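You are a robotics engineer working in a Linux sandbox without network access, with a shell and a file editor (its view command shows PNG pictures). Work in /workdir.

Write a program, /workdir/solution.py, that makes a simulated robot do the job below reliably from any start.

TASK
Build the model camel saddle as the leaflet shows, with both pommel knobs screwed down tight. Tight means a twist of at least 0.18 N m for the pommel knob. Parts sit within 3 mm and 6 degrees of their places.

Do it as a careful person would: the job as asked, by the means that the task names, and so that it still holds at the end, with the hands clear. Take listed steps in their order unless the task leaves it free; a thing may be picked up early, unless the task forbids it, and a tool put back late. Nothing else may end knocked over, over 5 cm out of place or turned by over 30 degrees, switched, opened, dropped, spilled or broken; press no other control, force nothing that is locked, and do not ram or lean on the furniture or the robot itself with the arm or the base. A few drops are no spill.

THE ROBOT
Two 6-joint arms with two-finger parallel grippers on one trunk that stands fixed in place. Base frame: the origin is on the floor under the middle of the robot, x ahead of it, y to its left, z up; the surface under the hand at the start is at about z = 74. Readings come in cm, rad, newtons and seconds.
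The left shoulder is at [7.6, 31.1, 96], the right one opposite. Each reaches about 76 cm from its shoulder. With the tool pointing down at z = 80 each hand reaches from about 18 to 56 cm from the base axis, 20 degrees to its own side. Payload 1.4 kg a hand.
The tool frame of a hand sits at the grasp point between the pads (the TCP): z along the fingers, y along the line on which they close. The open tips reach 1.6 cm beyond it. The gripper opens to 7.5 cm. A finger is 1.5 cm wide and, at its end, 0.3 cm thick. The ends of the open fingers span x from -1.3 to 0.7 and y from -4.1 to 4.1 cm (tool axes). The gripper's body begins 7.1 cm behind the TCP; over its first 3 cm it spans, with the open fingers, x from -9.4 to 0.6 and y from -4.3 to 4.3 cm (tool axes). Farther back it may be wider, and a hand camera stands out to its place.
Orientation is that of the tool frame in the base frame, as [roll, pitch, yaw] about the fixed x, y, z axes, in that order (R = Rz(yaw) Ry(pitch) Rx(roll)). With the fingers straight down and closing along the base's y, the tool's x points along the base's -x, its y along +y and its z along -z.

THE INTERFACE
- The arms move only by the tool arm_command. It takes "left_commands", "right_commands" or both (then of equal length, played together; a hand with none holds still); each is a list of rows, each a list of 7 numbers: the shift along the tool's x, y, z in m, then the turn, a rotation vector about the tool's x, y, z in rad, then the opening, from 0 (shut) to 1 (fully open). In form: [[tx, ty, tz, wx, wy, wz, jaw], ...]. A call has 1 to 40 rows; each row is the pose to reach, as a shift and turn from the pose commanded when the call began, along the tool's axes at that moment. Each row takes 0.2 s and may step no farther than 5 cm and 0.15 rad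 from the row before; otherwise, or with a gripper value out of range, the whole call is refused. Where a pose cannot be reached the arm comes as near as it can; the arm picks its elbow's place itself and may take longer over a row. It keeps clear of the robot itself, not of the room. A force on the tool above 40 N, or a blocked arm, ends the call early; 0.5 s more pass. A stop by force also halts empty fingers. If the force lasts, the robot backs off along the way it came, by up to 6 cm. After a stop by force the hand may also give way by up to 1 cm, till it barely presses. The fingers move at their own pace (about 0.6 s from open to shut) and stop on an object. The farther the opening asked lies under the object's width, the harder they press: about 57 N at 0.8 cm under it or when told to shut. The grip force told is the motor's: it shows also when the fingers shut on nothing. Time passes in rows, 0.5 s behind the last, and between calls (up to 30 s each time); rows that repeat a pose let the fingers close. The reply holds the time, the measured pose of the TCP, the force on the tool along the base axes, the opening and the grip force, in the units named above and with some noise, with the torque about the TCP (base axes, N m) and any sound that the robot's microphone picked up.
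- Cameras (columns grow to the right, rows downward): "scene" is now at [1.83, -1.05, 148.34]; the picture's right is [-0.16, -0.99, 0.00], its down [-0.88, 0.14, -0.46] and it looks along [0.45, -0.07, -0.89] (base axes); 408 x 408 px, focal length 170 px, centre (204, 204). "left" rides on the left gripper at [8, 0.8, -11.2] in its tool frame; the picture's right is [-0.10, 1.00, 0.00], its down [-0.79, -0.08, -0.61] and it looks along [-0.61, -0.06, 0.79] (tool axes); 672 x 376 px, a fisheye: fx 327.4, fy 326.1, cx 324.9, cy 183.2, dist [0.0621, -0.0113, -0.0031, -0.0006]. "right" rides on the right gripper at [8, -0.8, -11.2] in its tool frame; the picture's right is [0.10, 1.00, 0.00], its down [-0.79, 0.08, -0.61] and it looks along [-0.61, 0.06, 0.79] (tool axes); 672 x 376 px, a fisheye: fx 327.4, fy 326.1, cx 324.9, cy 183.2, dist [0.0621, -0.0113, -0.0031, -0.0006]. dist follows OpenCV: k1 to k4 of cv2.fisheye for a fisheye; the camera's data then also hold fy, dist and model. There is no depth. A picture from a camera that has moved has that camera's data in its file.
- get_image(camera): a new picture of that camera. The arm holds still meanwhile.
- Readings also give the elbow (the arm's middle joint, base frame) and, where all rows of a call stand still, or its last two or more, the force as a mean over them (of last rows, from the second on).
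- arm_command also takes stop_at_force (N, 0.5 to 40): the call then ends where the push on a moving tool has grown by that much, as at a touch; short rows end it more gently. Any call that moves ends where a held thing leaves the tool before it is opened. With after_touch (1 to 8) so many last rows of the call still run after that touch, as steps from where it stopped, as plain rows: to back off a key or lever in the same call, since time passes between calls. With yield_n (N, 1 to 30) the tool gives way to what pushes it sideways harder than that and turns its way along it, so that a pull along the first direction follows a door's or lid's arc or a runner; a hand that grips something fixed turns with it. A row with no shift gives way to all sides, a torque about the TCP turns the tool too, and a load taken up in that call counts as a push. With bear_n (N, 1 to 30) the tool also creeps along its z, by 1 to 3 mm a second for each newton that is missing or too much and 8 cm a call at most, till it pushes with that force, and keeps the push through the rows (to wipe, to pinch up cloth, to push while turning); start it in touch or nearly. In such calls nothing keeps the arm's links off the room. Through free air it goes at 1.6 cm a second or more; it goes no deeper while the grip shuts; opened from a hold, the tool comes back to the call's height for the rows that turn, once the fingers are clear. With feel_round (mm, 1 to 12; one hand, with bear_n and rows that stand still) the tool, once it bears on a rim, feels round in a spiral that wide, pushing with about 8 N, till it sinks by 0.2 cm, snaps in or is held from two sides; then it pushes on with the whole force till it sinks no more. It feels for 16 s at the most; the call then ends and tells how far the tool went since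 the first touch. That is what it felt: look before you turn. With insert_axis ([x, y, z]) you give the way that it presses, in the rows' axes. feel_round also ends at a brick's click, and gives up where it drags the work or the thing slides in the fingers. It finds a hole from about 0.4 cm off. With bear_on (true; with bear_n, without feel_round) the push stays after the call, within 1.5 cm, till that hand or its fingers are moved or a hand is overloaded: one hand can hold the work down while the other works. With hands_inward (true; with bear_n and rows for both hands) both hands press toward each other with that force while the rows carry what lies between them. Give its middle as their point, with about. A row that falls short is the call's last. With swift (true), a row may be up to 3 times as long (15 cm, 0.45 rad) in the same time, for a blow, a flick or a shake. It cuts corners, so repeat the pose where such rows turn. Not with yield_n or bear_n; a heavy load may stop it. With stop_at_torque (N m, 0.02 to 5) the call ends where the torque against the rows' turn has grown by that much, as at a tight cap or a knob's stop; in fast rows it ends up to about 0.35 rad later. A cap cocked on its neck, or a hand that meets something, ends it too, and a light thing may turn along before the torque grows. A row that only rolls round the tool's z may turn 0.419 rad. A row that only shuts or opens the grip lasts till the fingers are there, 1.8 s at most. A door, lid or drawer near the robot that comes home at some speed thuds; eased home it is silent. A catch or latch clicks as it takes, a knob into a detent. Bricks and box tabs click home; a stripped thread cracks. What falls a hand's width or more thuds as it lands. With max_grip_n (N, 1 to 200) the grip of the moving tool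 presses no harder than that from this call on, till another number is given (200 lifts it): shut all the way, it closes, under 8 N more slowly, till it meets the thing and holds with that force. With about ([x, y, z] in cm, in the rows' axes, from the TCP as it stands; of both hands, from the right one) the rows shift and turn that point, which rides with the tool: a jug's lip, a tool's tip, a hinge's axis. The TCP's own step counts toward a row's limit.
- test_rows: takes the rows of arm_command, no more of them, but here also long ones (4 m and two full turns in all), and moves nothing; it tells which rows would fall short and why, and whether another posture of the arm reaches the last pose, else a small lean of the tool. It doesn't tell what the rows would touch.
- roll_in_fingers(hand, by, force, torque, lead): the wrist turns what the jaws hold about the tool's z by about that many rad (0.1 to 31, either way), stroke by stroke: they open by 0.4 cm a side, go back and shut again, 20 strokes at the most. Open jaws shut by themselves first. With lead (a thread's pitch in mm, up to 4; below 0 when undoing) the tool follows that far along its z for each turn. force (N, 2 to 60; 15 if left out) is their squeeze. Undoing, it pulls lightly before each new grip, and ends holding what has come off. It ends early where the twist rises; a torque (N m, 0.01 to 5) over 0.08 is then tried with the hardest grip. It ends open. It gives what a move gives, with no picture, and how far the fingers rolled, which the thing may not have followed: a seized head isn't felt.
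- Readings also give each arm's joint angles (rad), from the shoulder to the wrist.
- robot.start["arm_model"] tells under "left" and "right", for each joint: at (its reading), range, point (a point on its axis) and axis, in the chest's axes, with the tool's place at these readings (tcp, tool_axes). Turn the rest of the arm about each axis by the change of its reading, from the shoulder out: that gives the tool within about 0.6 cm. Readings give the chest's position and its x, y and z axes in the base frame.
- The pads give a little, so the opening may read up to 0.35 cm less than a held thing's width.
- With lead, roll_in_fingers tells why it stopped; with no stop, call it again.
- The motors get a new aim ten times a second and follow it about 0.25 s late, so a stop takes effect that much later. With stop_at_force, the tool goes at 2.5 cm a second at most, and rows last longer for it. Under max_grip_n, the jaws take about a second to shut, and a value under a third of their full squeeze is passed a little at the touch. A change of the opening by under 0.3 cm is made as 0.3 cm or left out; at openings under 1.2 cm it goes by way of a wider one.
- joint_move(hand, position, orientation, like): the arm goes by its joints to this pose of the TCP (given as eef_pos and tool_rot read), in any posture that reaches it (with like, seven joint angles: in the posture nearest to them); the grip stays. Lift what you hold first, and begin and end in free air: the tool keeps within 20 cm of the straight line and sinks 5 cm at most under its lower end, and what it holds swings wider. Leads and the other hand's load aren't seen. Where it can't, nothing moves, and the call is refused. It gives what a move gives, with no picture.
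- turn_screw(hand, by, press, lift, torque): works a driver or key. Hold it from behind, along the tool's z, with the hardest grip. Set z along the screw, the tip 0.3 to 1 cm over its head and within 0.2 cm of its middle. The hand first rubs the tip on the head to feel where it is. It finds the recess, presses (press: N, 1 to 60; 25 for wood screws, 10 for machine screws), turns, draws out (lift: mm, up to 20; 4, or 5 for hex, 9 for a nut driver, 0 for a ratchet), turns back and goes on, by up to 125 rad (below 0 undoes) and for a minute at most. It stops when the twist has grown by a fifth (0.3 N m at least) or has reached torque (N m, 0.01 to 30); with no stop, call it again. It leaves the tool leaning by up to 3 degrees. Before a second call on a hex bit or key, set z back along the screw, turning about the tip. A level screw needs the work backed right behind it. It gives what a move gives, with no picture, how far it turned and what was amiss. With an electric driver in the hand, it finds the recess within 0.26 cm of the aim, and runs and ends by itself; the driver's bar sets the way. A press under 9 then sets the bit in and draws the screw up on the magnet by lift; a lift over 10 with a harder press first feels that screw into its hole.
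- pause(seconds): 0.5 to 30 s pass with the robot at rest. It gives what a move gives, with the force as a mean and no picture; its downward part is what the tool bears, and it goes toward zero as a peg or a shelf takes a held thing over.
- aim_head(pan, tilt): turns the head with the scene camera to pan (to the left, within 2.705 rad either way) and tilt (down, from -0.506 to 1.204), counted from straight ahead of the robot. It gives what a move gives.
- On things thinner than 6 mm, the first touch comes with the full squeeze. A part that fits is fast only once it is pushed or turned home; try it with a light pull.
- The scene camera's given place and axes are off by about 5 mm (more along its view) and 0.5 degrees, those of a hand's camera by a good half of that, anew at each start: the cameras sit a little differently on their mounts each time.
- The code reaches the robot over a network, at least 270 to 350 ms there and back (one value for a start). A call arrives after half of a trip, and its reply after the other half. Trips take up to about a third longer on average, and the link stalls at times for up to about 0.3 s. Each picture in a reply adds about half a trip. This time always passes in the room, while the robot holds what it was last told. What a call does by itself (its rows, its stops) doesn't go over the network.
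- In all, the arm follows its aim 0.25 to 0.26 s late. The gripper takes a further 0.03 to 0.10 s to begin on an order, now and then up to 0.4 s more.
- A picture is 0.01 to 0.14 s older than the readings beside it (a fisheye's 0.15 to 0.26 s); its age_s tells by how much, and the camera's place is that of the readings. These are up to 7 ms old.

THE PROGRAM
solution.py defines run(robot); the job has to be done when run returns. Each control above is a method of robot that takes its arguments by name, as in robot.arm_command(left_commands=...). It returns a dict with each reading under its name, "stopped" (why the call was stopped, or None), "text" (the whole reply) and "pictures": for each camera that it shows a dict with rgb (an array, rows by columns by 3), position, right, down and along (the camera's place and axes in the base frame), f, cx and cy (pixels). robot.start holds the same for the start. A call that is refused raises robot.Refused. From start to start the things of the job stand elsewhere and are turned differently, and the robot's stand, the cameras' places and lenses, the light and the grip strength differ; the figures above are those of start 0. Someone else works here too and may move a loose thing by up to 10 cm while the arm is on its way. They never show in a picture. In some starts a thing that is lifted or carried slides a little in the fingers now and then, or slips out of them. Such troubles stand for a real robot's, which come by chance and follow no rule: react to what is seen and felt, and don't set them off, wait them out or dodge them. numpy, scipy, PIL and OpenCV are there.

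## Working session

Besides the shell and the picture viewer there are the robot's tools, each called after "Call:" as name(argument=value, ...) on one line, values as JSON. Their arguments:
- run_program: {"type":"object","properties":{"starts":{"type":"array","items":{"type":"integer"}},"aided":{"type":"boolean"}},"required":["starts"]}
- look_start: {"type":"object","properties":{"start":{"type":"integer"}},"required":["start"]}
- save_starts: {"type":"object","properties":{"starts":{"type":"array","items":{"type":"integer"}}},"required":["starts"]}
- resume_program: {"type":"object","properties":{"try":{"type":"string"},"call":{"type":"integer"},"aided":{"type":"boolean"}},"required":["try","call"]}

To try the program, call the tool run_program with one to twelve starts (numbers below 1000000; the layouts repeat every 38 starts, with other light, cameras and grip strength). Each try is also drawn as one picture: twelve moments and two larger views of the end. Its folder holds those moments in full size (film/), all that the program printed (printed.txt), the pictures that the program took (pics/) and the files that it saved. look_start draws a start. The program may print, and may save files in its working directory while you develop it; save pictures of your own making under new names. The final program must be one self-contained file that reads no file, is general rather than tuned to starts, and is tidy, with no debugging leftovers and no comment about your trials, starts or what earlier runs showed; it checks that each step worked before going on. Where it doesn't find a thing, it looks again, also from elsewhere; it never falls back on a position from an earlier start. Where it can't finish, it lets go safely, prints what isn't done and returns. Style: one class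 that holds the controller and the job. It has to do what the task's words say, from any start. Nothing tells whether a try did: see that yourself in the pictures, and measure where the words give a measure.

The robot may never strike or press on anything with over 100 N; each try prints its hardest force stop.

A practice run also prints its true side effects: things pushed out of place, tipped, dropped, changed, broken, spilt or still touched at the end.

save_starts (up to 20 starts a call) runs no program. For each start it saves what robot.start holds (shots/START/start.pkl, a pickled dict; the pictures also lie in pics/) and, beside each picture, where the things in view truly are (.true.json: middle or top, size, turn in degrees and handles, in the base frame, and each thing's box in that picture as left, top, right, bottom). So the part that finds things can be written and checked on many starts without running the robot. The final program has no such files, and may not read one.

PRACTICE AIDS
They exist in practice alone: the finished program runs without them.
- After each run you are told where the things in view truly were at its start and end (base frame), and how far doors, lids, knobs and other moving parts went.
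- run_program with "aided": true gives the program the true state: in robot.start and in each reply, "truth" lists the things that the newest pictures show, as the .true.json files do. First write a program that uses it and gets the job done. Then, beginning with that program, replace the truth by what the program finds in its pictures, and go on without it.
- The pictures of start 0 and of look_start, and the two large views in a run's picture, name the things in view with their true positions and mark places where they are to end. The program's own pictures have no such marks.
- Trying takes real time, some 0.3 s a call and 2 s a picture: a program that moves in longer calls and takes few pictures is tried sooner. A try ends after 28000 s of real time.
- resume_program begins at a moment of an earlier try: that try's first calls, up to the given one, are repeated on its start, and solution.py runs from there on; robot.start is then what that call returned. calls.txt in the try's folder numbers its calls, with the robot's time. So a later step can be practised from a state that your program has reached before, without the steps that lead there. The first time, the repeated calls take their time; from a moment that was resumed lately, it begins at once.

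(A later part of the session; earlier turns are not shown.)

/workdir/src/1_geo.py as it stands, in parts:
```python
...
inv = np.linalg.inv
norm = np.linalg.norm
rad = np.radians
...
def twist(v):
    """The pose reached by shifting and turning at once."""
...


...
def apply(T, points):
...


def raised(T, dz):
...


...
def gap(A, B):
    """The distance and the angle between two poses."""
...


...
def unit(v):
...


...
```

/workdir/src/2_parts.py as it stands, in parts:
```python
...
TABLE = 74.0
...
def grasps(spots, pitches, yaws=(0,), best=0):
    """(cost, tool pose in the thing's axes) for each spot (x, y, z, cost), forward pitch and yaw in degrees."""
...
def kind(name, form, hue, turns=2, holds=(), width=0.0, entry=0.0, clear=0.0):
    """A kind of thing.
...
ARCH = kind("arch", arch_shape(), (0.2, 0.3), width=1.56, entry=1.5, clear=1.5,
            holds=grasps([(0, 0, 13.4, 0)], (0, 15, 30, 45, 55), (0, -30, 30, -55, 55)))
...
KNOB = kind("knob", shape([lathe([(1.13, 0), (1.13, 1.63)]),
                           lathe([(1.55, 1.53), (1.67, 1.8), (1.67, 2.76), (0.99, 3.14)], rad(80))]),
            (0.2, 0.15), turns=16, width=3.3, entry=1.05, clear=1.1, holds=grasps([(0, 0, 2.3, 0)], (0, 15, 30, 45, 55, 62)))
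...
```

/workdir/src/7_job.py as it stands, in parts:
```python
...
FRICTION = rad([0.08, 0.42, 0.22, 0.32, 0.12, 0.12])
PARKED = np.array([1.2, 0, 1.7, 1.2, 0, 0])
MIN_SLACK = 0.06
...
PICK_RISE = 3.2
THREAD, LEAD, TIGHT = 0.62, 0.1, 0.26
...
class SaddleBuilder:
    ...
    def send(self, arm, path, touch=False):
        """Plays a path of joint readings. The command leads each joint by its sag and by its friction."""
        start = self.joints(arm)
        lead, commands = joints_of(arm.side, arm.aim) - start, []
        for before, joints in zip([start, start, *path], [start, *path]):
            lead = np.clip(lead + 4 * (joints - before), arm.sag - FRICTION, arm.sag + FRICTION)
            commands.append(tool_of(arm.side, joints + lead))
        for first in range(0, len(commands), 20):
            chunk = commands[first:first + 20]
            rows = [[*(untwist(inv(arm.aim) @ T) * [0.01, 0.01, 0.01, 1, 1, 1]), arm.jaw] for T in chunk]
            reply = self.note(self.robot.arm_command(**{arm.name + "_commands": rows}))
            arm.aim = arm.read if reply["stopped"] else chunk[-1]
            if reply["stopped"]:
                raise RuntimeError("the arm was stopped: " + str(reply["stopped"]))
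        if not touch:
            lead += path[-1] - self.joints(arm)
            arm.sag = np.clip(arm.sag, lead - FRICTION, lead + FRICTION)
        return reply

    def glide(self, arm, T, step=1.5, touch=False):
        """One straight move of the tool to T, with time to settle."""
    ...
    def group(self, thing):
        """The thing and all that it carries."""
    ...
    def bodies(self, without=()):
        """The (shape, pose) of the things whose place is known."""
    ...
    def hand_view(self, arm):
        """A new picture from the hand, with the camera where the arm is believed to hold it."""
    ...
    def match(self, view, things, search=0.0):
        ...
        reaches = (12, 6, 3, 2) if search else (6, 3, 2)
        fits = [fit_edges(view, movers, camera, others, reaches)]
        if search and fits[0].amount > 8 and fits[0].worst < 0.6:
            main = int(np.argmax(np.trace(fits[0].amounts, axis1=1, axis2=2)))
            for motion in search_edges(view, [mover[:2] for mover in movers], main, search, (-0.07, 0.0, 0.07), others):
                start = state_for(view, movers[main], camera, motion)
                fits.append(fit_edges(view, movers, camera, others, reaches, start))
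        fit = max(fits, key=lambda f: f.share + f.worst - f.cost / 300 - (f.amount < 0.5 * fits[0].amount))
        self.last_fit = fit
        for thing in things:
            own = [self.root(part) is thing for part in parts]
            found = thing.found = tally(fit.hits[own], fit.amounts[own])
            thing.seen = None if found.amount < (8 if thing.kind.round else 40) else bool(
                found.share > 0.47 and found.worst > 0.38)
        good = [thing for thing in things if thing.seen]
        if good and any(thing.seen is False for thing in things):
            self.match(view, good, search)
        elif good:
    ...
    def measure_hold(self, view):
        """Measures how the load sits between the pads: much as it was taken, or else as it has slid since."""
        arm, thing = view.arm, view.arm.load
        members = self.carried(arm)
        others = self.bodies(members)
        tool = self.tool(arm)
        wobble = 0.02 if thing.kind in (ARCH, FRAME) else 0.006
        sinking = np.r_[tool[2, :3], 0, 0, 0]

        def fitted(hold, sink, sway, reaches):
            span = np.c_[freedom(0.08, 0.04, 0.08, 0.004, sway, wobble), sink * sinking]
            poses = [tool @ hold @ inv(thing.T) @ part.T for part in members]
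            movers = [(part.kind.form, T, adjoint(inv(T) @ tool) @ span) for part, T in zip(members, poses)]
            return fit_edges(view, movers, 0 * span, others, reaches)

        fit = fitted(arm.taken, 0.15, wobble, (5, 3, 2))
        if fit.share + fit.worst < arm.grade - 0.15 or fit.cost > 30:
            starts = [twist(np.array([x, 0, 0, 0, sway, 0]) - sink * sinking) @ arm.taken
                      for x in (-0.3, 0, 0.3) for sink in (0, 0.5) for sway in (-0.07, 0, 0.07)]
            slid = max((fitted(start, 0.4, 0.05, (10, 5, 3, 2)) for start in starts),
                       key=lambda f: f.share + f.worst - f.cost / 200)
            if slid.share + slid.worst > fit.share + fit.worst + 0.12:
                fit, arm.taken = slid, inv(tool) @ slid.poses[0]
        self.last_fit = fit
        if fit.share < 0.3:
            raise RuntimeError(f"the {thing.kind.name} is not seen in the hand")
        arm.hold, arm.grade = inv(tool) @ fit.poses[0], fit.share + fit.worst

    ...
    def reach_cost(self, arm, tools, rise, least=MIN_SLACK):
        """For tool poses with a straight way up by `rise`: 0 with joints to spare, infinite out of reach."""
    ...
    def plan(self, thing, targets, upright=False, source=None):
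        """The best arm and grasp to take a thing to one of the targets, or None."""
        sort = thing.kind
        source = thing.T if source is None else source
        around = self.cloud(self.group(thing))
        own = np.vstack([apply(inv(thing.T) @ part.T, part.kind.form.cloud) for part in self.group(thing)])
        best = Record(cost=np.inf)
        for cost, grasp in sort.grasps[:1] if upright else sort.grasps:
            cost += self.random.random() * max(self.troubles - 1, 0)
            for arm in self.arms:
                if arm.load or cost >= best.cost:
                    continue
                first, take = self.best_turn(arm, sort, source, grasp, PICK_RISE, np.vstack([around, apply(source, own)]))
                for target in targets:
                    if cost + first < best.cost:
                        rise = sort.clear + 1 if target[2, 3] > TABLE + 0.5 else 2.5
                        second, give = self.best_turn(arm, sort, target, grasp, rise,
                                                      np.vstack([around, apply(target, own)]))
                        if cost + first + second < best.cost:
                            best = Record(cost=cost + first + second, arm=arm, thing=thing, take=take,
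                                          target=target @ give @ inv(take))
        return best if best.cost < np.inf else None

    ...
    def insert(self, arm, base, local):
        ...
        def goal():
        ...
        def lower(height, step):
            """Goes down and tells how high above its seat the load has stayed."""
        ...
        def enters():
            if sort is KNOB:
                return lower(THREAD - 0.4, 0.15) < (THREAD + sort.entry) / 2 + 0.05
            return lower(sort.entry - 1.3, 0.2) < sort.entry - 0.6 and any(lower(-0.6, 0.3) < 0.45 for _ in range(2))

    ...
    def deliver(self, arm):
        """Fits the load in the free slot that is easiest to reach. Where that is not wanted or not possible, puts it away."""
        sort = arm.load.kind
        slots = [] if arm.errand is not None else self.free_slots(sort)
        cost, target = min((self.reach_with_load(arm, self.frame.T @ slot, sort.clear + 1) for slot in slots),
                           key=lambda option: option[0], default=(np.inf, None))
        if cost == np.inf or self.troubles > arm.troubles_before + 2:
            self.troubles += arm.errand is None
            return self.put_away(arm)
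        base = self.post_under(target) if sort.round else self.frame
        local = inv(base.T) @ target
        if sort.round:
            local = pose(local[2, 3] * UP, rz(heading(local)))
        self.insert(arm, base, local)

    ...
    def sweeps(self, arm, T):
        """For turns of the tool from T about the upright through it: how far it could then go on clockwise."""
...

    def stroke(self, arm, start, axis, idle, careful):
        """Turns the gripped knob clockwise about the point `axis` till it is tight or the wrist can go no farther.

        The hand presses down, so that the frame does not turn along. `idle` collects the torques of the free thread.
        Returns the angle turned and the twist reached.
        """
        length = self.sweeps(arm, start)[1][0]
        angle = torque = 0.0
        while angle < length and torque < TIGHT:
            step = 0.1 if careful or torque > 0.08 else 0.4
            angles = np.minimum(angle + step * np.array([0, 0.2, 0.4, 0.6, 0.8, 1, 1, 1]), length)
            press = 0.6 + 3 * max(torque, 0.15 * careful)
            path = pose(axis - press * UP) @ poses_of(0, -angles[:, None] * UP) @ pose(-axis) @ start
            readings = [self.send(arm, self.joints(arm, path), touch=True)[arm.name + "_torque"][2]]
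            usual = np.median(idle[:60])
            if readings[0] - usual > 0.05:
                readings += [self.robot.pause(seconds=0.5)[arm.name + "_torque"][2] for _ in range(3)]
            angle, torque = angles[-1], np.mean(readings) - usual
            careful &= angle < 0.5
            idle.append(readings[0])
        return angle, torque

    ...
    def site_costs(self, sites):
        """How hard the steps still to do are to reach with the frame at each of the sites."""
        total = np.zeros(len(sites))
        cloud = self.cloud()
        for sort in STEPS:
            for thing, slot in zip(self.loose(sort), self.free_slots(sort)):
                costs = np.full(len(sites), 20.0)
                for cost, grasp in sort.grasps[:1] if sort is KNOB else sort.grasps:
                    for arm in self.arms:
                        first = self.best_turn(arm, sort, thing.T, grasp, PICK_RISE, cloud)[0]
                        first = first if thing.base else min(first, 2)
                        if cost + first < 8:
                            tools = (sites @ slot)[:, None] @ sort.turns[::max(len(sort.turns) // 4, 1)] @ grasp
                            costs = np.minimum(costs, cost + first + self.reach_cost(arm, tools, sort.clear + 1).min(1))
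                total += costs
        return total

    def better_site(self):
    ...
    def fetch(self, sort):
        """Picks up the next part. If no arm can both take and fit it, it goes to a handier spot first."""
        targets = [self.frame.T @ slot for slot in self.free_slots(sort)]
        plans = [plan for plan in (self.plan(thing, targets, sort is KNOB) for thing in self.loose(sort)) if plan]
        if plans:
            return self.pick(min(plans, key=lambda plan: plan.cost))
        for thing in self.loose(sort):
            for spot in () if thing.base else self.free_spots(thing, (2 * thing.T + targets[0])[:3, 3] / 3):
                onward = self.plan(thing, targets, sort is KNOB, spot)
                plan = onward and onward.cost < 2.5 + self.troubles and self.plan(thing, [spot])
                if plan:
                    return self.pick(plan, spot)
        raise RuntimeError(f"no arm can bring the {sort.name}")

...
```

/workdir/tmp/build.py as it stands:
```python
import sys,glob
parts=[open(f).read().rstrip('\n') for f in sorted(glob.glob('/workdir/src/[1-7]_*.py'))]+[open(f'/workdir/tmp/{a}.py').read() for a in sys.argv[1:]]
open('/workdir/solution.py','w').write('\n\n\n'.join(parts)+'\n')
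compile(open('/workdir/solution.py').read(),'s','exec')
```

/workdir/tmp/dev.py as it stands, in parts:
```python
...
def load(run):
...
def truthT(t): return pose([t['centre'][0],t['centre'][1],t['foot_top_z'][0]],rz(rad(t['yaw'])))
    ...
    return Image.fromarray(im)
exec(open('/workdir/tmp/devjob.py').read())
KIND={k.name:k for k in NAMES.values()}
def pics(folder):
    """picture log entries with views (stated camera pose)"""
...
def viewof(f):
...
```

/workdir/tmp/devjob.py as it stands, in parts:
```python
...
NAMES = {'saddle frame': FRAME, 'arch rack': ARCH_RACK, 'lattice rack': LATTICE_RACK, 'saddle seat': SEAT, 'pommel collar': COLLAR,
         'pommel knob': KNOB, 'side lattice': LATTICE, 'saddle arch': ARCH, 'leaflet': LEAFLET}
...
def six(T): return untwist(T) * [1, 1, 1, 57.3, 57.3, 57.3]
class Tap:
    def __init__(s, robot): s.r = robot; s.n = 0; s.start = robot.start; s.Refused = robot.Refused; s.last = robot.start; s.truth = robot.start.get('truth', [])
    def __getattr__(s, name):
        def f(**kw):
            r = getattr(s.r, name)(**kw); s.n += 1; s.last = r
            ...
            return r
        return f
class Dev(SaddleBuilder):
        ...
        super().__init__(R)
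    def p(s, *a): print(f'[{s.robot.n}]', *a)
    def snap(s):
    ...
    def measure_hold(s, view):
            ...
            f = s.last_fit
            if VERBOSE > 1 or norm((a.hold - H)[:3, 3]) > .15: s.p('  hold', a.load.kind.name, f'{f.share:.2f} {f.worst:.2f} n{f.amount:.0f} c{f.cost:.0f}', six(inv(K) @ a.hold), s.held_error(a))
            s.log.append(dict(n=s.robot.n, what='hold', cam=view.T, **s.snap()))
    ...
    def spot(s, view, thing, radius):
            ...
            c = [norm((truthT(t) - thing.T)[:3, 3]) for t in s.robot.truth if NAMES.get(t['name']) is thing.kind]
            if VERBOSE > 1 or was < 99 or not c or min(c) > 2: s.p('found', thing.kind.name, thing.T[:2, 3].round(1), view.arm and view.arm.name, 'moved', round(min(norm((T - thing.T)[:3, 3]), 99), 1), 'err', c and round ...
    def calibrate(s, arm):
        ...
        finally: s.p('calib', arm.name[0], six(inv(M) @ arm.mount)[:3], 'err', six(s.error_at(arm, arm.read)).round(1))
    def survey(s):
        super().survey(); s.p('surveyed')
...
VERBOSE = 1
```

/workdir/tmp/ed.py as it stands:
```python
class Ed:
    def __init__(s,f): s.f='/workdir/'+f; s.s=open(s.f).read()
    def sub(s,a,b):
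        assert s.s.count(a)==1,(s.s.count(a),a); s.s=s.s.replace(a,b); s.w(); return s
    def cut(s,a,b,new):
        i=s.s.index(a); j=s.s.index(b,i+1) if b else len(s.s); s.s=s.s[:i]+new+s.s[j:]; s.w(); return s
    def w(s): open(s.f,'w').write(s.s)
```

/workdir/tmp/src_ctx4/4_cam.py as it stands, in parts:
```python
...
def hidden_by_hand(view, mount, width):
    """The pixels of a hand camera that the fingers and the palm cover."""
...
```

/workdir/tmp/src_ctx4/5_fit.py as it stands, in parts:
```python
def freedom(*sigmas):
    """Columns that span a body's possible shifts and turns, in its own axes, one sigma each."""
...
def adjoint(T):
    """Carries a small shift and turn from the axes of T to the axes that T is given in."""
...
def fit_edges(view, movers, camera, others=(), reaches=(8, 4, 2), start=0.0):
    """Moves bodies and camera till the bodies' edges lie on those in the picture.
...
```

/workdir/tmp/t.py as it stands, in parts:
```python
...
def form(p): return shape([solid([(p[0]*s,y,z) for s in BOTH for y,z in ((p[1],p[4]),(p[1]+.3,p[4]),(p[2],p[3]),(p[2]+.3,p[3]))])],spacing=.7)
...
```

View /workdir/runs/022_start0/film.png

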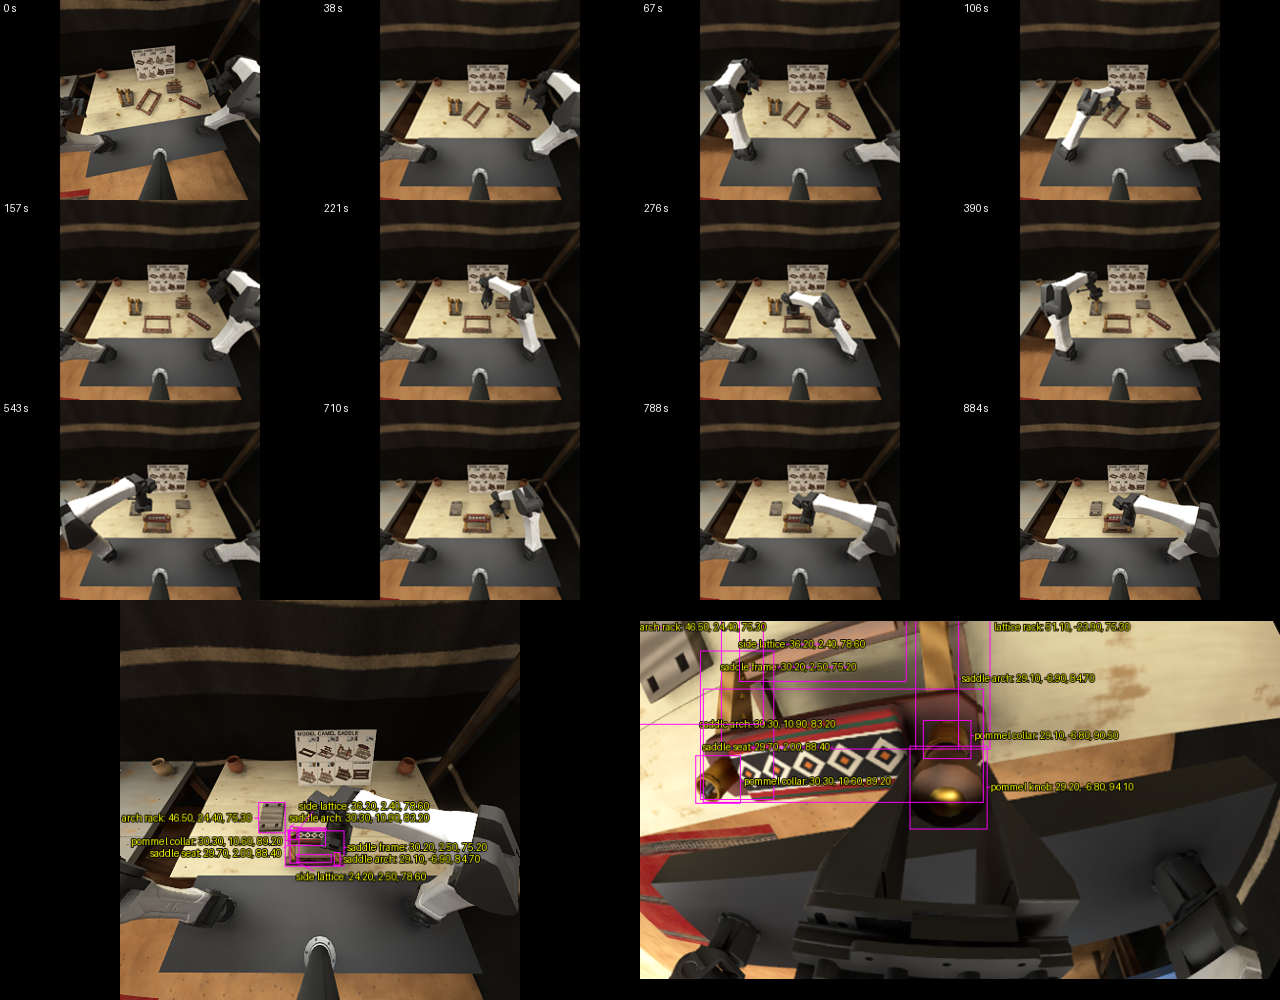

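```bash
cd /workdir && cat > tmp/slide.py <<'E'
exec(open('/workdir/tmp/dev.py').read())
def series(folder):
    L,P=pics(folder);out=[]
    for e in L:
        if e['what']!='hold': continue
        p=[q for q in P if q['n']==e['n']][-1];A=e['arms'][p['cam']=='right'];th=e['things'][A['load']];k=KIND[th['kind']]
        tool=e['cam']@inv(A['mount']);tr=p['truth'];B=tool@A['hold']
        c=[t for t in tr if NAMES.get(t['name']) is k]
        if not c: continue
        t=min(c,key=lambda t:norm(truthT(t)[:3,3]-B[:3,3]))
        ref=[(norm((o['T']-B)[:2,3]),o['T']@inv(min(truthT(u)@KIND[o['kind']].turns,key=lambda X:gap(X,o['T'])[1]))) for i,o in enumerate(e['things']) if o['base'] is None and i!=A['load'] and not KIND[o['kind']].round and o['kind']!='leaflet' for u in tr if NAMES.get(u['name']) is KIND[o['kind']] and norm((truthT(u)-o['T'])[:3,3])<2]
        G=min(ref,key=lambda r:r[0])[1] if ref else np.eye(4)
        C=k.form.hull.middle
        out.append(Record(n=e['n'],kind=k,true=apply(inv(tool)@G,t['centre']),bel=apply(A['hold'],C),tilt=t['tilt'],btilt=np.degrees(np.arccos(min(B[2,2],1))),z=t['foot_top_z'][0]-TABLE,pitch=np.degrees(np.arccos(-tool[2,2])),w=A['width'],e=e,p=p,A=A,tool=tool,grade=A['grade']))
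    return out
if __name__=='__main__':
    for r in series(sys.argv[1]):
        if r.n>=int(sys.argv[2]) and r.n<=int(sys.argv[3]): print(r.n,r.kind.name[:6],'true',r.true,'bel-true',r.bel-r.true,f'tilt {r.tilt}/{r.btilt:.1f} z {r.z:.1f} pitch {r.pitch:.1f} w {r.w} g {r.grade:.2f}')
E
python3 tmp/slide.py runs/022_start0 0 482 | awk 'NR<=400' | cut -c1-130 | awk '{ if ($2!=p || NR%2==0 || $1>200) print; p=$2 }'
```

```text
56 frame true [-0.05 -5.81  0.95] bel-true [ 0.16 -0.2  -0.04] tilt 1/0.6 z 3.0 pitch 0.5 w 3.2 g 1.37
58 frame true [-0.17 -5.65  1.11] bel-true [ 0.24 -0.33 -0.14] tilt 1/0.6 z 2.6 pitch 0.8 w 3.2 g 0.96
84 side l true [-1.52 -0.08  2.97] bel-true [ 0.01  0.13 -0.04] tilt 1/0.3 z 4.1 pitch 0.2 w 1.2 g 1.26
86 side l true [-1.58 -0.07  2.85] bel-true [0.09 0.08 0.04] tilt 2/0.8 z 10.4 pitch 0.7 w 1.2 g 1.26
90 side l true [-1.47 -0.05  2.89] bel-true [-0.01  0.06 -0.03] tilt 1/0.3 z 4.0 pitch 0.1 w 1.2 g 1.28
94 side l true [-1.51 -0.05  2.86] bel-true [ 0.04  0.06 -0.01] tilt 1/0.3 z 2.8 pitch 0.1 w 1.2 g 1.34
100 side l true [-1.44 -0.07  2.87] bel-true [-0.07  0.09  0.12] tilt 1/0.4 z 1.0 pitch 0.3 w 1.2 g 1.20
123 side l true [-1.55  0.07  2.79] bel-true [-0.03 -0.07  0.01] tilt 0/0.1 z 4.3 pitch 0.4 w 1.2 g 1.31
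128 side l true [-1.52  0.03  2.79] bel-true [-0.09  0.01  0.08] tilt 0/0.2 z 4.9 pitch 0.3 w 1.2 g 1.34
132 side l true [-1.54  0.03  2.73] bel-true [-0.06  0.01  0.14] tilt 0/0.2 z 3.4 pitch 0.4 w 1.2 g 1.40
136 side l true [-1.51 -0.02  2.71] bel-true [-0.08  0.05  0.14] tilt 0/0.2 z 2.6 pitch 0.1 w 1.2 g 1.41
146 side l true [-1.54 -0.03  2.72] bel-true [-0.06  0.04  0.13] tilt 0/0.4 z 0.9 pitch 0.4 w 1.2 g 1.45
167 arch true [-0.01  0.04  4.97] bel-true [ 0.06 -0.04 -0.05] tilt 0/0.4 z 3.7 pitch 0.4 w 1.48 g 1.50
171 arch true [ 0.01 -0.02  5.05] bel-true [ 0.12  0.   -0.23] tilt 1/0.6 z 10.6 pitch 0.7 w 1.48 g 0.98
175 arch true [-0.04  0.03  5.06] bel-true [ 0.1  -0.02 -0.14] tilt 1/0.4 z 4.0 pitch 0.5 w 1.48 g 1.06
179 arch true [0.01 0.07 5.07] bel-true [ 0.06 -0.06 -0.16] tilt 0/0.1 z 2.8 pitch 0.2 w 1.48 g 1.14
185 arch true [-0.08  0.06  4.97] bel-true [ 0.15 -0.06 -0.08] tilt 0/0.2 z 0.9 pitch 0.3 w 1.48 g 1.16
206 arch true [ 1.35 -0.07  4.74] bel-true [-0.02  0.07 -0.1 ] tilt 1/1.1 z 3.7 pitch 14.7 w 1.48 g 1.31
209 arch true [1.24 0.03 5.03] bel-true [ 0.35 -0.01 -0.48] tilt 5/4.2 z 8.3 pitch 13.7 w 1.48 g 1.11
211 arch true [ 1.43 -0.03  4.83] bel-true [ 0.15  0.04 -0.27] tilt 1/0.3 z 4.5 pitch 17.7 w 1.48 g 1.17
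213 arch true [1.47 0.08 4.74] bel-true [ 0.11 -0.06 -0.19] tilt 2/0.5 z 3.9 pitch 17.4 w 1.48 g 1.14
215 arch true [1.48 0.   4.77] bel-true [ 0.09  0.01 -0.22] tilt 1/0.2 z 3.4 pitch 17.9 w 1.48 g 1.15
217 arch true [1.54 0.08 4.71] bel-true [ 0.04 -0.07 -0.16] tilt 1/0.3 z 2.8 pitch 17.9 w 1.48 g 1.14
219 arch true [1.5  0.01 4.79] bel-true [ 0.07  0.01 -0.23] tilt 1/0.2 z 2.5 pitch 17.8 w 1.48 g 1.16
221 arch true [1.51 0.03 4.69] bel-true [ 0.06 -0.02 -0.11] tilt 1/0.1 z 0.9 pitch 17.9 w 1.48 g 1.23
223 arch true [1.52 0.01 4.67] bel-true [ 0.04 -0.01 -0.09] tilt 1/0.2 z 0.9 pitch 17.9 w 1.48 g 1.22
247 seat true [-2.88  0.19  1.07] bel-true [ 0.02 -0.25 -0.01] tilt 0/0.4 z 3.0 pitch 10.1 w 5.38 g 1.02
250 seat true [-2.83  0.03  1.23] bel-true [-0.03 -0.01 -0.32] tilt 3/0.9 z 23.6 pitch 9.6 w 5.36 g 1.19
252 seat true [-2.83 -0.03  1.27] bel-true [-0.06  0.04 -0.29] tilt 3/0.6 z 17.3 pitch 9.8 w 5.36 g 1.15
254 seat true [-2.83 -0.02  1.25] bel-true [-0.07  0.03 -0.26] tilt 2/0.5 z 16.7 pitch 9.9 w 5.36 g 1.16
256 seat true [-2.82 -0.02  1.3 ] bel-true [-0.08  0.03 -0.31] tilt 2/0.0 z 16.3 pitch 10.2 w 5.36 g 1.16
258 seat true [-2.8  -0.07  1.27] bel-true [-0.11  0.08 -0.26] tilt 2/0.1 z 15.7 pitch 10.2 w 5.36 g 1.20
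260 seat true [-2.82 -0.05  1.22] bel-true [-0.1   0.06 -0.21] tilt 2/0.2 z 15.3 pitch 10.3 w 5.36 g 1.17
264 seat true [-2.76  0.03  1.26] bel-true [ 0.12 -0.02 -0.43] tilt 2/3.0 z 14.0 pitch 10.2 w 5.36 g 1.36
266 seat true [-2.83 -0.    1.16] bel-true [ 0.17  0.02 -0.29] tilt 0/0.4 z 12.2 pitch 12.6 w 5.38 g 1.13
287 collar true [0.06 0.03 0.6 ] bel-true [-0.03 -0.03 -0.02] tilt 0/0.3 z 3.0 pitch 0.5 w 2.18 g 1.47
289 collar true [-0.05  0.03  0.71] bel-true [ 0.14 -0.02 -0.17] tilt 0/3.8 z 24.3 pitch 0.2 w 2.18 g 1.44
291 collar true [-0.02 -0.01  0.62] bel-true [-0.15  0.02  0.38] tilt 3/3.0 z 18.3 pitch 3.5 w 2.18 g 1.31
293 collar true [-0.03  0.02  0.63] bel-true [-0.15 -0.01  0.37] tilt 6/0.0 z 17.9 pitch 6.6 w 2.18 g 1.33
295 collar true [-0.05  0.06  0.66] bel-true [-0.12 -0.05  0.33] tilt 6/0.1 z 17.2 pitch 6.6 w 2.18 g 1.30
297 collar true [0.01 0.04 0.66] bel-true [-0.46 -0.01  0.64] tilt 6/0.2 z 16.6 pitch 6.4 w 2.18 g 1.22
299 collar true [-0.03 -0.    0.64] bel-true [-0.42  0.03  0.66] tilt 6/0.1 z 16.7 pitch 6.5 w 2.18 g 1.22
303 collar true [ 0.04 -0.    0.61] bel-true [-0.47  0.03  0.7 ] tilt 6/0.2 z 15.7 pitch 6.5 w 2.18 g 1.27
305 collar true [-0.03  0.03  0.6 ] bel-true [-0.4  -0.01  0.71] tilt 7/1.2 z 15.7 pitch 7.2 w 2.21 g 1.13
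315 collar true [0.   0.05 0.62] bel-true [-0.19 -0.04  0.42] tilt 6/0.1 z 24.9 pitch 6.3 w 2.21 g 1.26
317 collar true [-0.    0.04  0.57] bel-true [-0.19 -0.03  0.46] tilt 6/0.5 z 18.6 pitch 5.9 w 2.21 g 1.23
319 collar true [0.03 0.04 0.6 ] bel-true [-0.23 -0.03  0.44] tilt 6/0.1 z 17.9 pitch 6.3 w 2.21 g 1.23
321 collar true [0.03 0.01 0.6 ] bel-true [-0.22 -0.01  0.44] tilt 6/0.0 z 17.1 pitch 6.3 w 2.21 g 1.30
323 collar true [0.04 0.03 0.65] bel-true [-0.24 -0.01  0.37] tilt 6/0.0 z 16.7 pitch 6.2 w 2.21 g 1.12
325 collar true [0.02 0.04 0.57] bel-true [-0.21 -0.03  0.45] tilt 6/0.0 z 16.3 pitch 6.2 w 2.21 g 1.11
327 collar true [0.07 0.03 0.64] bel-true [-0.29 -0.01  0.39] tilt 6/0.1 z 14.7 pitch 6.1 w 2.21 g 1.15
329 collar true [0.11 0.04 0.69] bel-true [-0.37 -0.04  0.36] tilt 6/3.3 z 13.6 pitch 5.4 w 2.21 g 1.26
349 collar true [0.33 0.13 0.56] bel-true [-0.06 -0.13 -0.05] tilt 0/0.5 z 2.7 pitch 29.6 w 2.21 g 1.73
352 collar true [0.03 0.1  0.64] bel-true [ 0.22 -0.1  -0.05] tilt 1/0.8 z 24.5 pitch 30.2 w 2.21 g 1.38
354 collar true [0.01 0.14 0.64] bel-true [ 0.24 -0.14 -0.06] tilt 0/0.4 z 18.5 pitch 30.2 w 2.21 g 1.57
356 collar true [0.06 0.09 0.71] bel-true [ 0.2  -0.09 -0.13] tilt 0/0.2 z 17.5 pitch 30.0 w 2.21 g 1.43
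358 collar true [0.   0.15 0.67] bel-true [ 0.27 -0.15 -0.12] tilt 1/0.7 z 16.7 pitch 29.6 w 2.21 g 1.65
360 collar true [0.08 0.2  0.64] bel-true [ 0.2 -0.2 -0.1] tilt 0/0.2 z 16.3 pitch 30.0 w 2.21 g 1.51
362 collar true [0.06 0.2  0.61] bel-true [ 0.21 -0.2  -0.07] tilt 0/0.1 z 16.1 pitch 30.1 w 2.21 g 1.42
364 collar true [0.1  0.18 0.63] bel-true [ 0.18 -0.18 -0.13] tilt 0/0.1 z 14.5 pitch 30.0 w 2.21 g 1.60
366 collar true [0.04 0.17 0.7 ] bel-true [ 0.23 -0.16 -0.18] tilt 1/0.3 z 13.4 pitch 30.4 w 2.21 g 1.48
390 knob true [-0.29  0.03  0.67] bel-true [ 0.22 -0.02 -0.14] tilt 0/0.4 z 3.0 pitch 0.6 w 3.17 g 1.32
393 knob true [-0.1   0.01  0.65] bel-true [ 0.04 -0.01 -0.14] tilt 1/0.4 z 23.8 pitch 0.6 w 3.17 g 1.25
395 knob true [0.   0.07 0.64] bel-true [-0.08 -0.08 -0.11] tilt 1/0.5 z 19.8 pitch 0.7 w 3.17 g 1.10
397 knob true [-0.01  0.11  0.65] bel-true [-0.07 -0.11 -0.11] tilt 0/0.4 z 19.1 pitch 0.2 w 3.17 g 1.12
399 knob true [-0.03  0.13  0.66] bel-true [-0.05 -0.13 -0.13] tilt 1/0.5 z 18.5 pitch 0.4 w 3.17 g 1.22
401 knob true [0.   0.06 0.67] bel-true [ 0.2  -0.07 -0.45] tilt 1/4.0 z 18.1 pitch 0.5 w 3.17 g 1.33
403 knob true [-0.05  0.05  0.58] bel-true [ 0.27 -0.06 -0.39] tilt 3/0.4 z 17.3 pitch 3.3 w 3.17 g 1.26
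413 knob true [0.01 0.08 0.55] bel-true [ 0.2  -0.08 -0.35] tilt 4/1.2 z 17.3 pitch 3.4 w 3.17 g 1.19
416 knob true [-0.06  0.02  0.58] bel-true [ 0.52 -0.03 -0.62] tilt 4/5.6 z 18.6 pitch 4.2 w 3.17 g 1.16
418 knob true [0.04 0.02 0.62] bel-true [ 0.43 -0.04 -0.67] tilt 1/0.5 z 18.0 pitch 1.1 w 3.17 g 1.15
420 knob true [0.04 0.01 0.58] bel-true [ 0.42 -0.04 -0.61] tilt 1/0.0 z 17.4 pitch 1.3 w 3.17 g 1.12
422 knob true [0.02 0.04 0.64] bel-true [ 0.44 -0.07 -0.69] tilt 1/0.1 z 17.4 pitch 1.4 w 3.17 g 1.11
432 knob true [-0.04  0.03  0.63] bel-true [ 0.49 -0.06 -0.67] tilt 2/1.3 z 17.3 pitch 2.4 w 3.17 g 1.09
436 knob true [-0.02  0.01  0.57] bel-true [ 0.47 -0.03 -0.59] tilt 1/0.2 z 18.4 pitch 1.3 w 3.17 g 1.05
438 knob true [0.06 0.03 0.54] bel-true [ 0.4  -0.06 -0.58] tilt 1/0.1 z 17.9 pitch 1.2 w 3.17 g 1.05
440 knob true [-0.04 -0.02  0.54] bel-true [ 0.51  0.   -0.58] tilt 1/0.1 z 17.5 pitch 1.2 w 3.17 g 1.09
442 knob true [-0.01  0.07  0.62] bel-true [ 0.45 -0.09 -0.66] tilt 1/0.1 z 17.3 pitch 1.4 w 3.17 g 1.17
452 knob true [-0.06 -0.02  0.61] bel-true [ 0.52 -0.01 -0.65] tilt 2/0.9 z 17.3 pitch 2.1 w 3.17 g 1.08
456 knob true [-0.04 -0.03  0.55] bel-true [ 0.51  0.02 -0.6 ] tilt 1/0.4 z 18.5 pitch 1.0 w 3.17 g 1.16
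458 knob true [-0.06  0.03  0.55] bel-true [ 0.5  -0.04 -0.57] tilt 1/0.4 z 18.0 pitch 1.0 w 3.17 g 1.07
460 knob true [-0.07  0.02  0.61] bel-true [ 0.51 -0.05 -0.65] tilt 1/0.2 z 17.4 pitch 1.2 w 3.17 g 1.01
462 knob true [-0.08  0.03  0.61] bel-true [ 0.53 -0.06 -0.64] tilt 1/0.1 z 17.4 pitch 1.2 w 3.17 g 0.94
466 knob true [-0.19  0.01  0.55] bel-true [ 0.62 -0.01 -0.64] tilt 0/1.6 z 17.0 pitch 2.9 w 3.17 g 0.99
470 knob true [-0.1  -0.02  0.59] bel-true [ 0.57 -0.01 -0.67] tilt 2/0.1 z 18.6 pitch 1.3 w 3.17 g 1.26
472 knob true [-0.11 -0.02  0.5 ] bel-true [ 0.57 -0.   -0.57] tilt 1/0.2 z 18.6 pitch 1.6 w 3.17 g 1.29
474 knob true [-0.15  0.04  0.54] bel-true [ 0.62 -0.06 -0.61] tilt 1/0.9 z 18.5 pitch 2.1 w 3.17 g 1.26
476 knob true [-0.17  0.05  0.52] bel-true [ 0.63 -0.07 -0.59] tilt 1/1.0 z 18.5 pitch 2.1 w 3.17 g 1.24
```

```bash
cd /workdir && cat > tmp/hold2.py <<'E'
import sys;A_=sys.argv;__name__='x';exec(open('/workdir/tmp/slide.py').read())
def run(S,tight,sinks,sway0,margin):
    out=[];prev=None
    for r in S:
        e,A,k=r.e,r.A,r.kind
        if prev is None or prev.A['load']!=A['load'] or r.n-prev.n>16:
            taken=r.p['arms'][r.p['cam']=='right']['taken'];grade=1.3;out.append([])
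        prev=r
        if not hasattr(r,'v'):
            r.v=viewof(r.p['file']);r.v.T=e['cam'];r.v.blind=hidden_by_hand(r.v,A['mount'],A['width']);del r.v.rgb
        v,tool=r.v,r.tool;others=[(KIND[t['kind']].form,t['T']) for i,t in enumerate(e['things']) if i!=A['load']]
        sinking=np.r_[tool[2,:3],0,0,0]
        def fitted(hold,sink,sway,reaches):
            span=np.c_[freedom(tight,0.04,tight,0.004,sway,0.02 if k is ARCH else .006),sink*sinking];T=tool@hold
            return fit_edges(v,[(k.form,T,adjoint(inv(T)@tool)@span)],0*span,others,reaches)
        sw=.004 if k.round else sway0
        fit=fitted(taken,sinks,sw,(5,3,2));tag=''
        if fit.share+fit.worst<grade-.15 or fit.cost>30:
            st=[twist(np.array([0,0,0,0,s,0])-d*sinking)@taken for d in (0,.3,.7) for s in ((0,) if k.round else (-.07,0,.07))]
            sl=max((fitted(s,.3,sw if k.round else .05,(8,5,3,2)) for s in st),key=lambda f:f.share+f.worst-f.cost/200)
            if sl.share+sl.worst>fit.share+fit.worst+margin: fit=sl;taken=inv(tool)@sl.poses[0];tag='*'
        grade=fit.share+fit.worst;B=fit.poses[0]
        err=tool[:3,:3]@(apply(inv(tool)@B,k.form.hull.middle)-r.true);ax=unit(tool[:3,0]*[1,1,0])
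        out[-1].append((r,err@ax,err[2],np.degrees(np.arccos(min(B[2,2],1)))-r.tilt,tag,grade))
    return out
S=series('runs/022_start0')+series('runs/022_start1')
S=[r for r in S if not(r.n>464 and r.kind is KNOB)]
for cfg in eval(A_[1]):
    print(cfg)
    for q in run(S,*cfg):
        a=np.array([x[1:4] for x in q if x[0].z<20]);print(f"  {q[0][0].n} {q[0][0].kind.name[:6]:6} x {a[:,0].mean():5.2f}±{a[:,0].std():.2f} z {a[:,1].mean():5.2f}±{a[:,1].std():.2f} tilt {np.abs(a[:,2]).mean():.1f} g {min(x[5] for x in q):.2f}",[x[0].n for x in q if x[4]] or '')
E
python3 tmp/hold2.py "[(.06,.12,.02,.25)]" > tmp/o1.txt & python3 tmp/hold2.py "[(.03,.05,.03,.25)]" > tmp/o2.txt; wait; paste tmp/o1.txt tmp/o2.txt | column -t -s $'\t'
python3 - <<'E'
import pickle,numpy as np
for s in (0,1):
    L=pickle.load(open(f'/workdir/runs/022_start{s}/log.pkl','rb'))
    a=np.array([np.degrees(A['sag']) for e in L if 'arms' in e and e['n']<400 for A in e['arms']]);print(np.percentile(a,[0,5,50,95,100],axis=0).round(2))
E
```

```text
[[-0.31 -1.21 -0.78 -0.47 -0.64 -0.42]
 [-0.18 -0.53 -0.3  -0.36 -0.17 -0.22]
 [ 0.01 -0.1   0.06  0.06  0.03  0.03]
 [ 0.15  0.21  0.34  0.51  0.24  0.22]
 [ 0.2   0.39  0.56  0.94  0.41  0.58]]
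[[-0.21 -1.07 -1.55 -0.46 -0.5  -0.42]
 [-0.11 -0.38 -0.53 -0.3  -0.31 -0.42]
 [ 0.07 -0.18 -0.16  0.06  0.06  0.01]
 [ 0.24  0.26  0.3   0.31  0.24  0.22]
 [ 0.47  0.41  0.73  1.57  0.88  0.42]]bash: column: command not found
```

```bash
cd /workdir && paste tmp/o1.txt tmp/o2.txt
```

```text
(0.06, 0.12, 0.02, 0.25)	(0.03, 0.05, 0.03, 0.25)
  56 frame  x  0.20±0.04 z  0.09±0.05 tilt 0.4 g 0.95 	  56 frame  x  0.22±0.04 z  0.10±0.05 tilt 0.3 g 0.95 
  84 side l x -0.00±0.04 z -0.03±0.05 tilt 0.7 g 1.19 	  84 side l x -0.00±0.04 z -0.05±0.04 tilt 0.7 g 1.15 
  123 side l x -0.07±0.03 z -0.10±0.04 tilt 0.2 g 1.31 	  123 side l x -0.06±0.03 z -0.04±0.04 tilt 0.2 g 1.30 
  167 arch   x  0.10±0.03 z  0.10±0.04 tilt 0.2 g 0.99 	  167 arch   x  0.09±0.03 z  0.09±0.05 tilt 0.2 g 0.99 
  206 arch   x  0.15±0.12 z  0.17±0.09 tilt 0.8 g 1.11 	  206 arch   x  0.14±0.12 z  0.16±0.09 tilt 0.8 g 1.12 
  247 seat   x -0.01±0.02 z  0.21±0.12 tilt 1.3 g 1.04 	  247 seat   x -0.04±0.03 z  0.18±0.11 tilt 1.4 g 1.00 
  287 collar x  0.06±0.05 z  0.00±0.07 tilt 0.2 g 0.97 	  287 collar x  0.06±0.05 z  0.03±0.05 tilt 0.2 g 0.90 
  349 collar x  0.21±0.10 z  0.00±0.04 tilt 0.3 g 1.36 	  349 collar x  0.22±0.10 z  0.01±0.04 tilt 0.3 g 1.34 
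  390 knob   x -0.07±0.07 z  0.04±0.04 tilt 0.3 g 0.91 	  390 knob   x -0.10±0.07 z  0.01±0.04 tilt 0.3 g 0.83 
  54 frame  x  0.20±0.07 z  0.16±0.01 tilt 0.3 g 1.18 	  54 frame  x  0.21±0.07 z  0.17±0.01 tilt 0.2 g 1.17 
  87 side l x -0.04±0.04 z -0.09±0.03 tilt 0.5 g 1.21 	  87 side l x -0.03±0.04 z -0.08±0.03 tilt 0.5 g 1.20 
  128 side l x  0.03±0.06 z -0.07±0.05 tilt 0.7 g 0.96 	  128 side l x  0.04±0.06 z -0.06±0.04 tilt 0.7 g 0.95 
  172 arch   x  0.07±0.03 z  0.09±0.05 tilt 0.4 g 1.13 	  172 arch   x  0.06±0.03 z  0.07±0.05 tilt 0.4 g 1.13 
  210 arch   x  0.09±0.03 z  0.10±0.04 tilt 0.5 g 1.09 	  210 arch   x  0.06±0.03 z  0.08±0.04 tilt 0.4 g 1.07 
  252 seat   x  0.09±0.11 z  0.20±0.12 tilt 0.3 g 0.97 	  252 seat   x  0.08±0.12 z  0.20±0.11 tilt 0.2 g 1.00 
  292 collar x -0.04±0.03 z -0.06±0.07 tilt 0.4 g 1.07 	  292 collar x -0.06±0.03 z -0.11±0.09 tilt 0.4 g 0.99 [299]
  344 collar x  0.15±0.05 z  0.12±0.02 tilt 0.4 g 0.88 	  344 collar x  0.14±0.05 z  0.11±0.02 tilt 0.4 g 0.88 
  383 knob   x  0.03±0.04 z  0.14±0.03 tilt 0.6 g 1.12 	  383 knob   x  0.02±0.04 z  0.13±0.04 tilt 0.6 g 1.12 
```

```bash
cd /workdir && cat > tmp/e1.py <<'E'
exec(open('tmp/ed.py').read())
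e=Ed('src/7_job.py')
e.cut("        wobble = 0.02 if","        self.last_fit = fit\n        if fit.share < 0.3:",'''        down = np.r_[tool[2, :3], 0, 0, 0]
        sways = (0,) if thing.kind.round else (-0.07, 0, 0.07)

        def fitted(hold, sink, sway, reaches):
            span = freedom(0.05, 0.04, 0.05, 0.004, 0.004 if thing.kind.round else sway, 0.02 if thing.kind is ARCH else 0.006)
            span = np.c_[span, sink * down]
            poses = [tool @ hold @ inv(thing.T) @ part.T for part in members]
            movers = [(part.kind.form, T, adjoint(inv(T) @ tool) @ span) for part, T in zip(members, poses)]
            return fit_edges(view, movers, 0 * span, others, reaches)

        fit = fitted(arm.taken, 0.1, 0.025, (5, 3, 2))
        if fit.share + fit.worst < arm.grade - 0.15 or fit.cost > 30:
            starts = [twist(np.array([0, 0, 0, 0, sway, 0]) - sink * down) @ arm.taken for sink in (0, 0.3, 0.7) for sway in sways]
            slid = max((fitted(start, 0.3, 0.05, (8, 5, 3, 2)) for start in starts),
                       key=lambda f: f.share + f.worst - f.cost / 200)
            if slid.share + slid.worst > fit.share + fit.worst + 0.25:
                fit, arm.taken = slid, inv(tool) @ slid.poses[0]
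''')
e.sub('''            arm.aim = arm.read if reply["stopped"] else chunk[-1]
            if reply["stopped"]:
''','''            arm.aim = chunk[-1]
            if reply["stopped"]:
                arm.aim, arm.sag = arm.read, np.zeros(6)
''')
e.sub("arm.sag = np.clip(arm.sag, lead - FRICTION, lead + FRICTION)","arm.sag = np.clip(np.clip(arm.sag, lead - FRICTION, lead + FRICTION), -MOST_SAG, MOST_SAG)")
e.sub("PARKED = ","MOST_SAG = rad([0.8, 1.5, 1.7, 1.7, 1.2, 1.0])\nPARKED = ")
e.sub('''                return lower(THREAD - 0.4, 0.15) < (THREAD + sort.entry) / 2 + 0.05
''','''                self.glide(arm, raised(goal(), THREAD - 0.4), 0.15, touch=True)
                return (self.tool(arm) - goal())[2, 3] < THREAD + 0.12 or self.thread_holds(arm, base)
''')
e.sub('''    def stroke(self''','''    def thread_holds(self, arm, post):
        """Tells by a light, short pull whether the knob has taken the thread: the post and its collar then come along."""
        before = self.tool(arm)
        self.glide(arm, raised(before, 0.8), 0.2, touch=True)
        view, rise = self.hand_view(arm), (self.tool(arm) - before)[2, 3]
        parts = [part for part in self.group(self.frame) if norm((part.T - post.T)[:2, 3]) < 2]
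        span = freedom(0.05, 0.05, 0.1, 0, 0, 0)
        stayed, lifted = (fit_edges(view, [(part.kind.form, raised(part.T, height), adjoint(inv(part.T) @ post.T) @ span)
                                           for part in parts], 0 * span, self.bodies(parts), (4, 3, 2)) for height in (0, rise))
        self.last_fit = (stayed, lifted, rise)
        if lifted.share > stayed.share:
            self.glide(arm, raised(before, -0.3), 0.2, touch=True)
        return lifted.share > stayed.share

    def turning_cost(self, arm, T):
        """For one or many poses of a knob on its stud: how short the strokes there would be."""
        free = np.isfinite(self.reach_cost(arm, T[..., None, :, :] @ KNOB.turns @ KNOB.grasps[0][1], PICK_RISE)).sum(-1)
        return np.where(free >= 5, 0.25 * (10 - free), np.inf)

    def stroke(self''')
e.sub('''                        if cost + first + second < best.cost:''','''                        second += self.turning_cost(arm, target) if upright else 0
                        if cost + first + second < best.cost:''')
e.sub('''                            tools = (sites @ slot)[:, None] @ sort.turns[::max(len(sort.turns) // 4, 1)] @ grasp
                            costs = np.minimum(costs, cost + first + self.reach_cost(arm, tools, sort.clear + 1).min(1))
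''','''                            tools = (sites @ slot)[:, None] @ sort.turns[::max(len(sort.turns) // 4, 1)] @ grasp
                            second = self.reach_cost(arm, tools, sort.clear + 1).min(1)
                            second += self.turning_cost(arm, sites @ slot) if sort is KNOB else 0
                            costs = np.minimum(costs, cost + first + second)
''')
e.sub('''        cost, target = min((self.reach_with_load''','''        if sort is KNOB:
            slots = [slot for slot in slots if self.sweeps(arm, self.frame.T @ slot @ KNOB.grasps[0][1])[1].max() > 0.7]
        cost, target = min((self.reach_with_load''')
e.sub("onward.cost < 2.5 + self.troubles","onward.cost < 3.5 + self.troubles")
e=Ed('tmp/devjob.py')
e.sub("    def survey(s):",'''    def thread_holds(s, arm, post):
        r = super().thread_holds(arm, post); a, b, rise = s.last_fit
        s.p(f'  pull {r} stayed {a.share:.2f} lifted {b.share:.2f} n{a.amount:.0f} rise {rise:.2f}', [round(t['foot_top_z'][0] - TABLE, 1) for t in s.robot.truth if t['name'] in ('saddle arch', 'pommel knob')]); return r
    def survey(s):''')
e.sub("if VERBOSE > 1 or was < 99 or not c or min(c) > 2:","if VERBOSE > 1 or was < 99 or c and min(c) > 2:")
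e.sub("def p(s, *a): print(f'[{s.robot.n}]', *a)","def p(s, *a): print(f'[{s.robot.n}]', *a, file=NOTES, flush=True)")
e.sub("class Tap:","NOTES = open('notes.txt', 'w')\nclass Tap:")
e.sub("if VERBOSE > 1 or norm((a.hold - H)[:3, 3]) > .15: s.p('  hold'","if VERBOSE > 1 or norm((a.hold - H)[:3, 3]) > .25 or K is not a.taken: s.p('  hold' + '*' * (K is not a.taken)")
E
python3 tmp/e1.py; sed -i "s/^NOTES = open('notes.txt', 'w')/NOTES = open('notes.txt' if 'KIND_DEV' not in globals() else '\/dev\/null', 'w')/" tmp/devjob.py; sed -i "s/^exec(open('\/workdir\/tmp\/devjob.py').read())/KIND_DEV=1\n&/" tmp/dev.py; python3 tmp/build.py devjob
```

```text
(no output)
```

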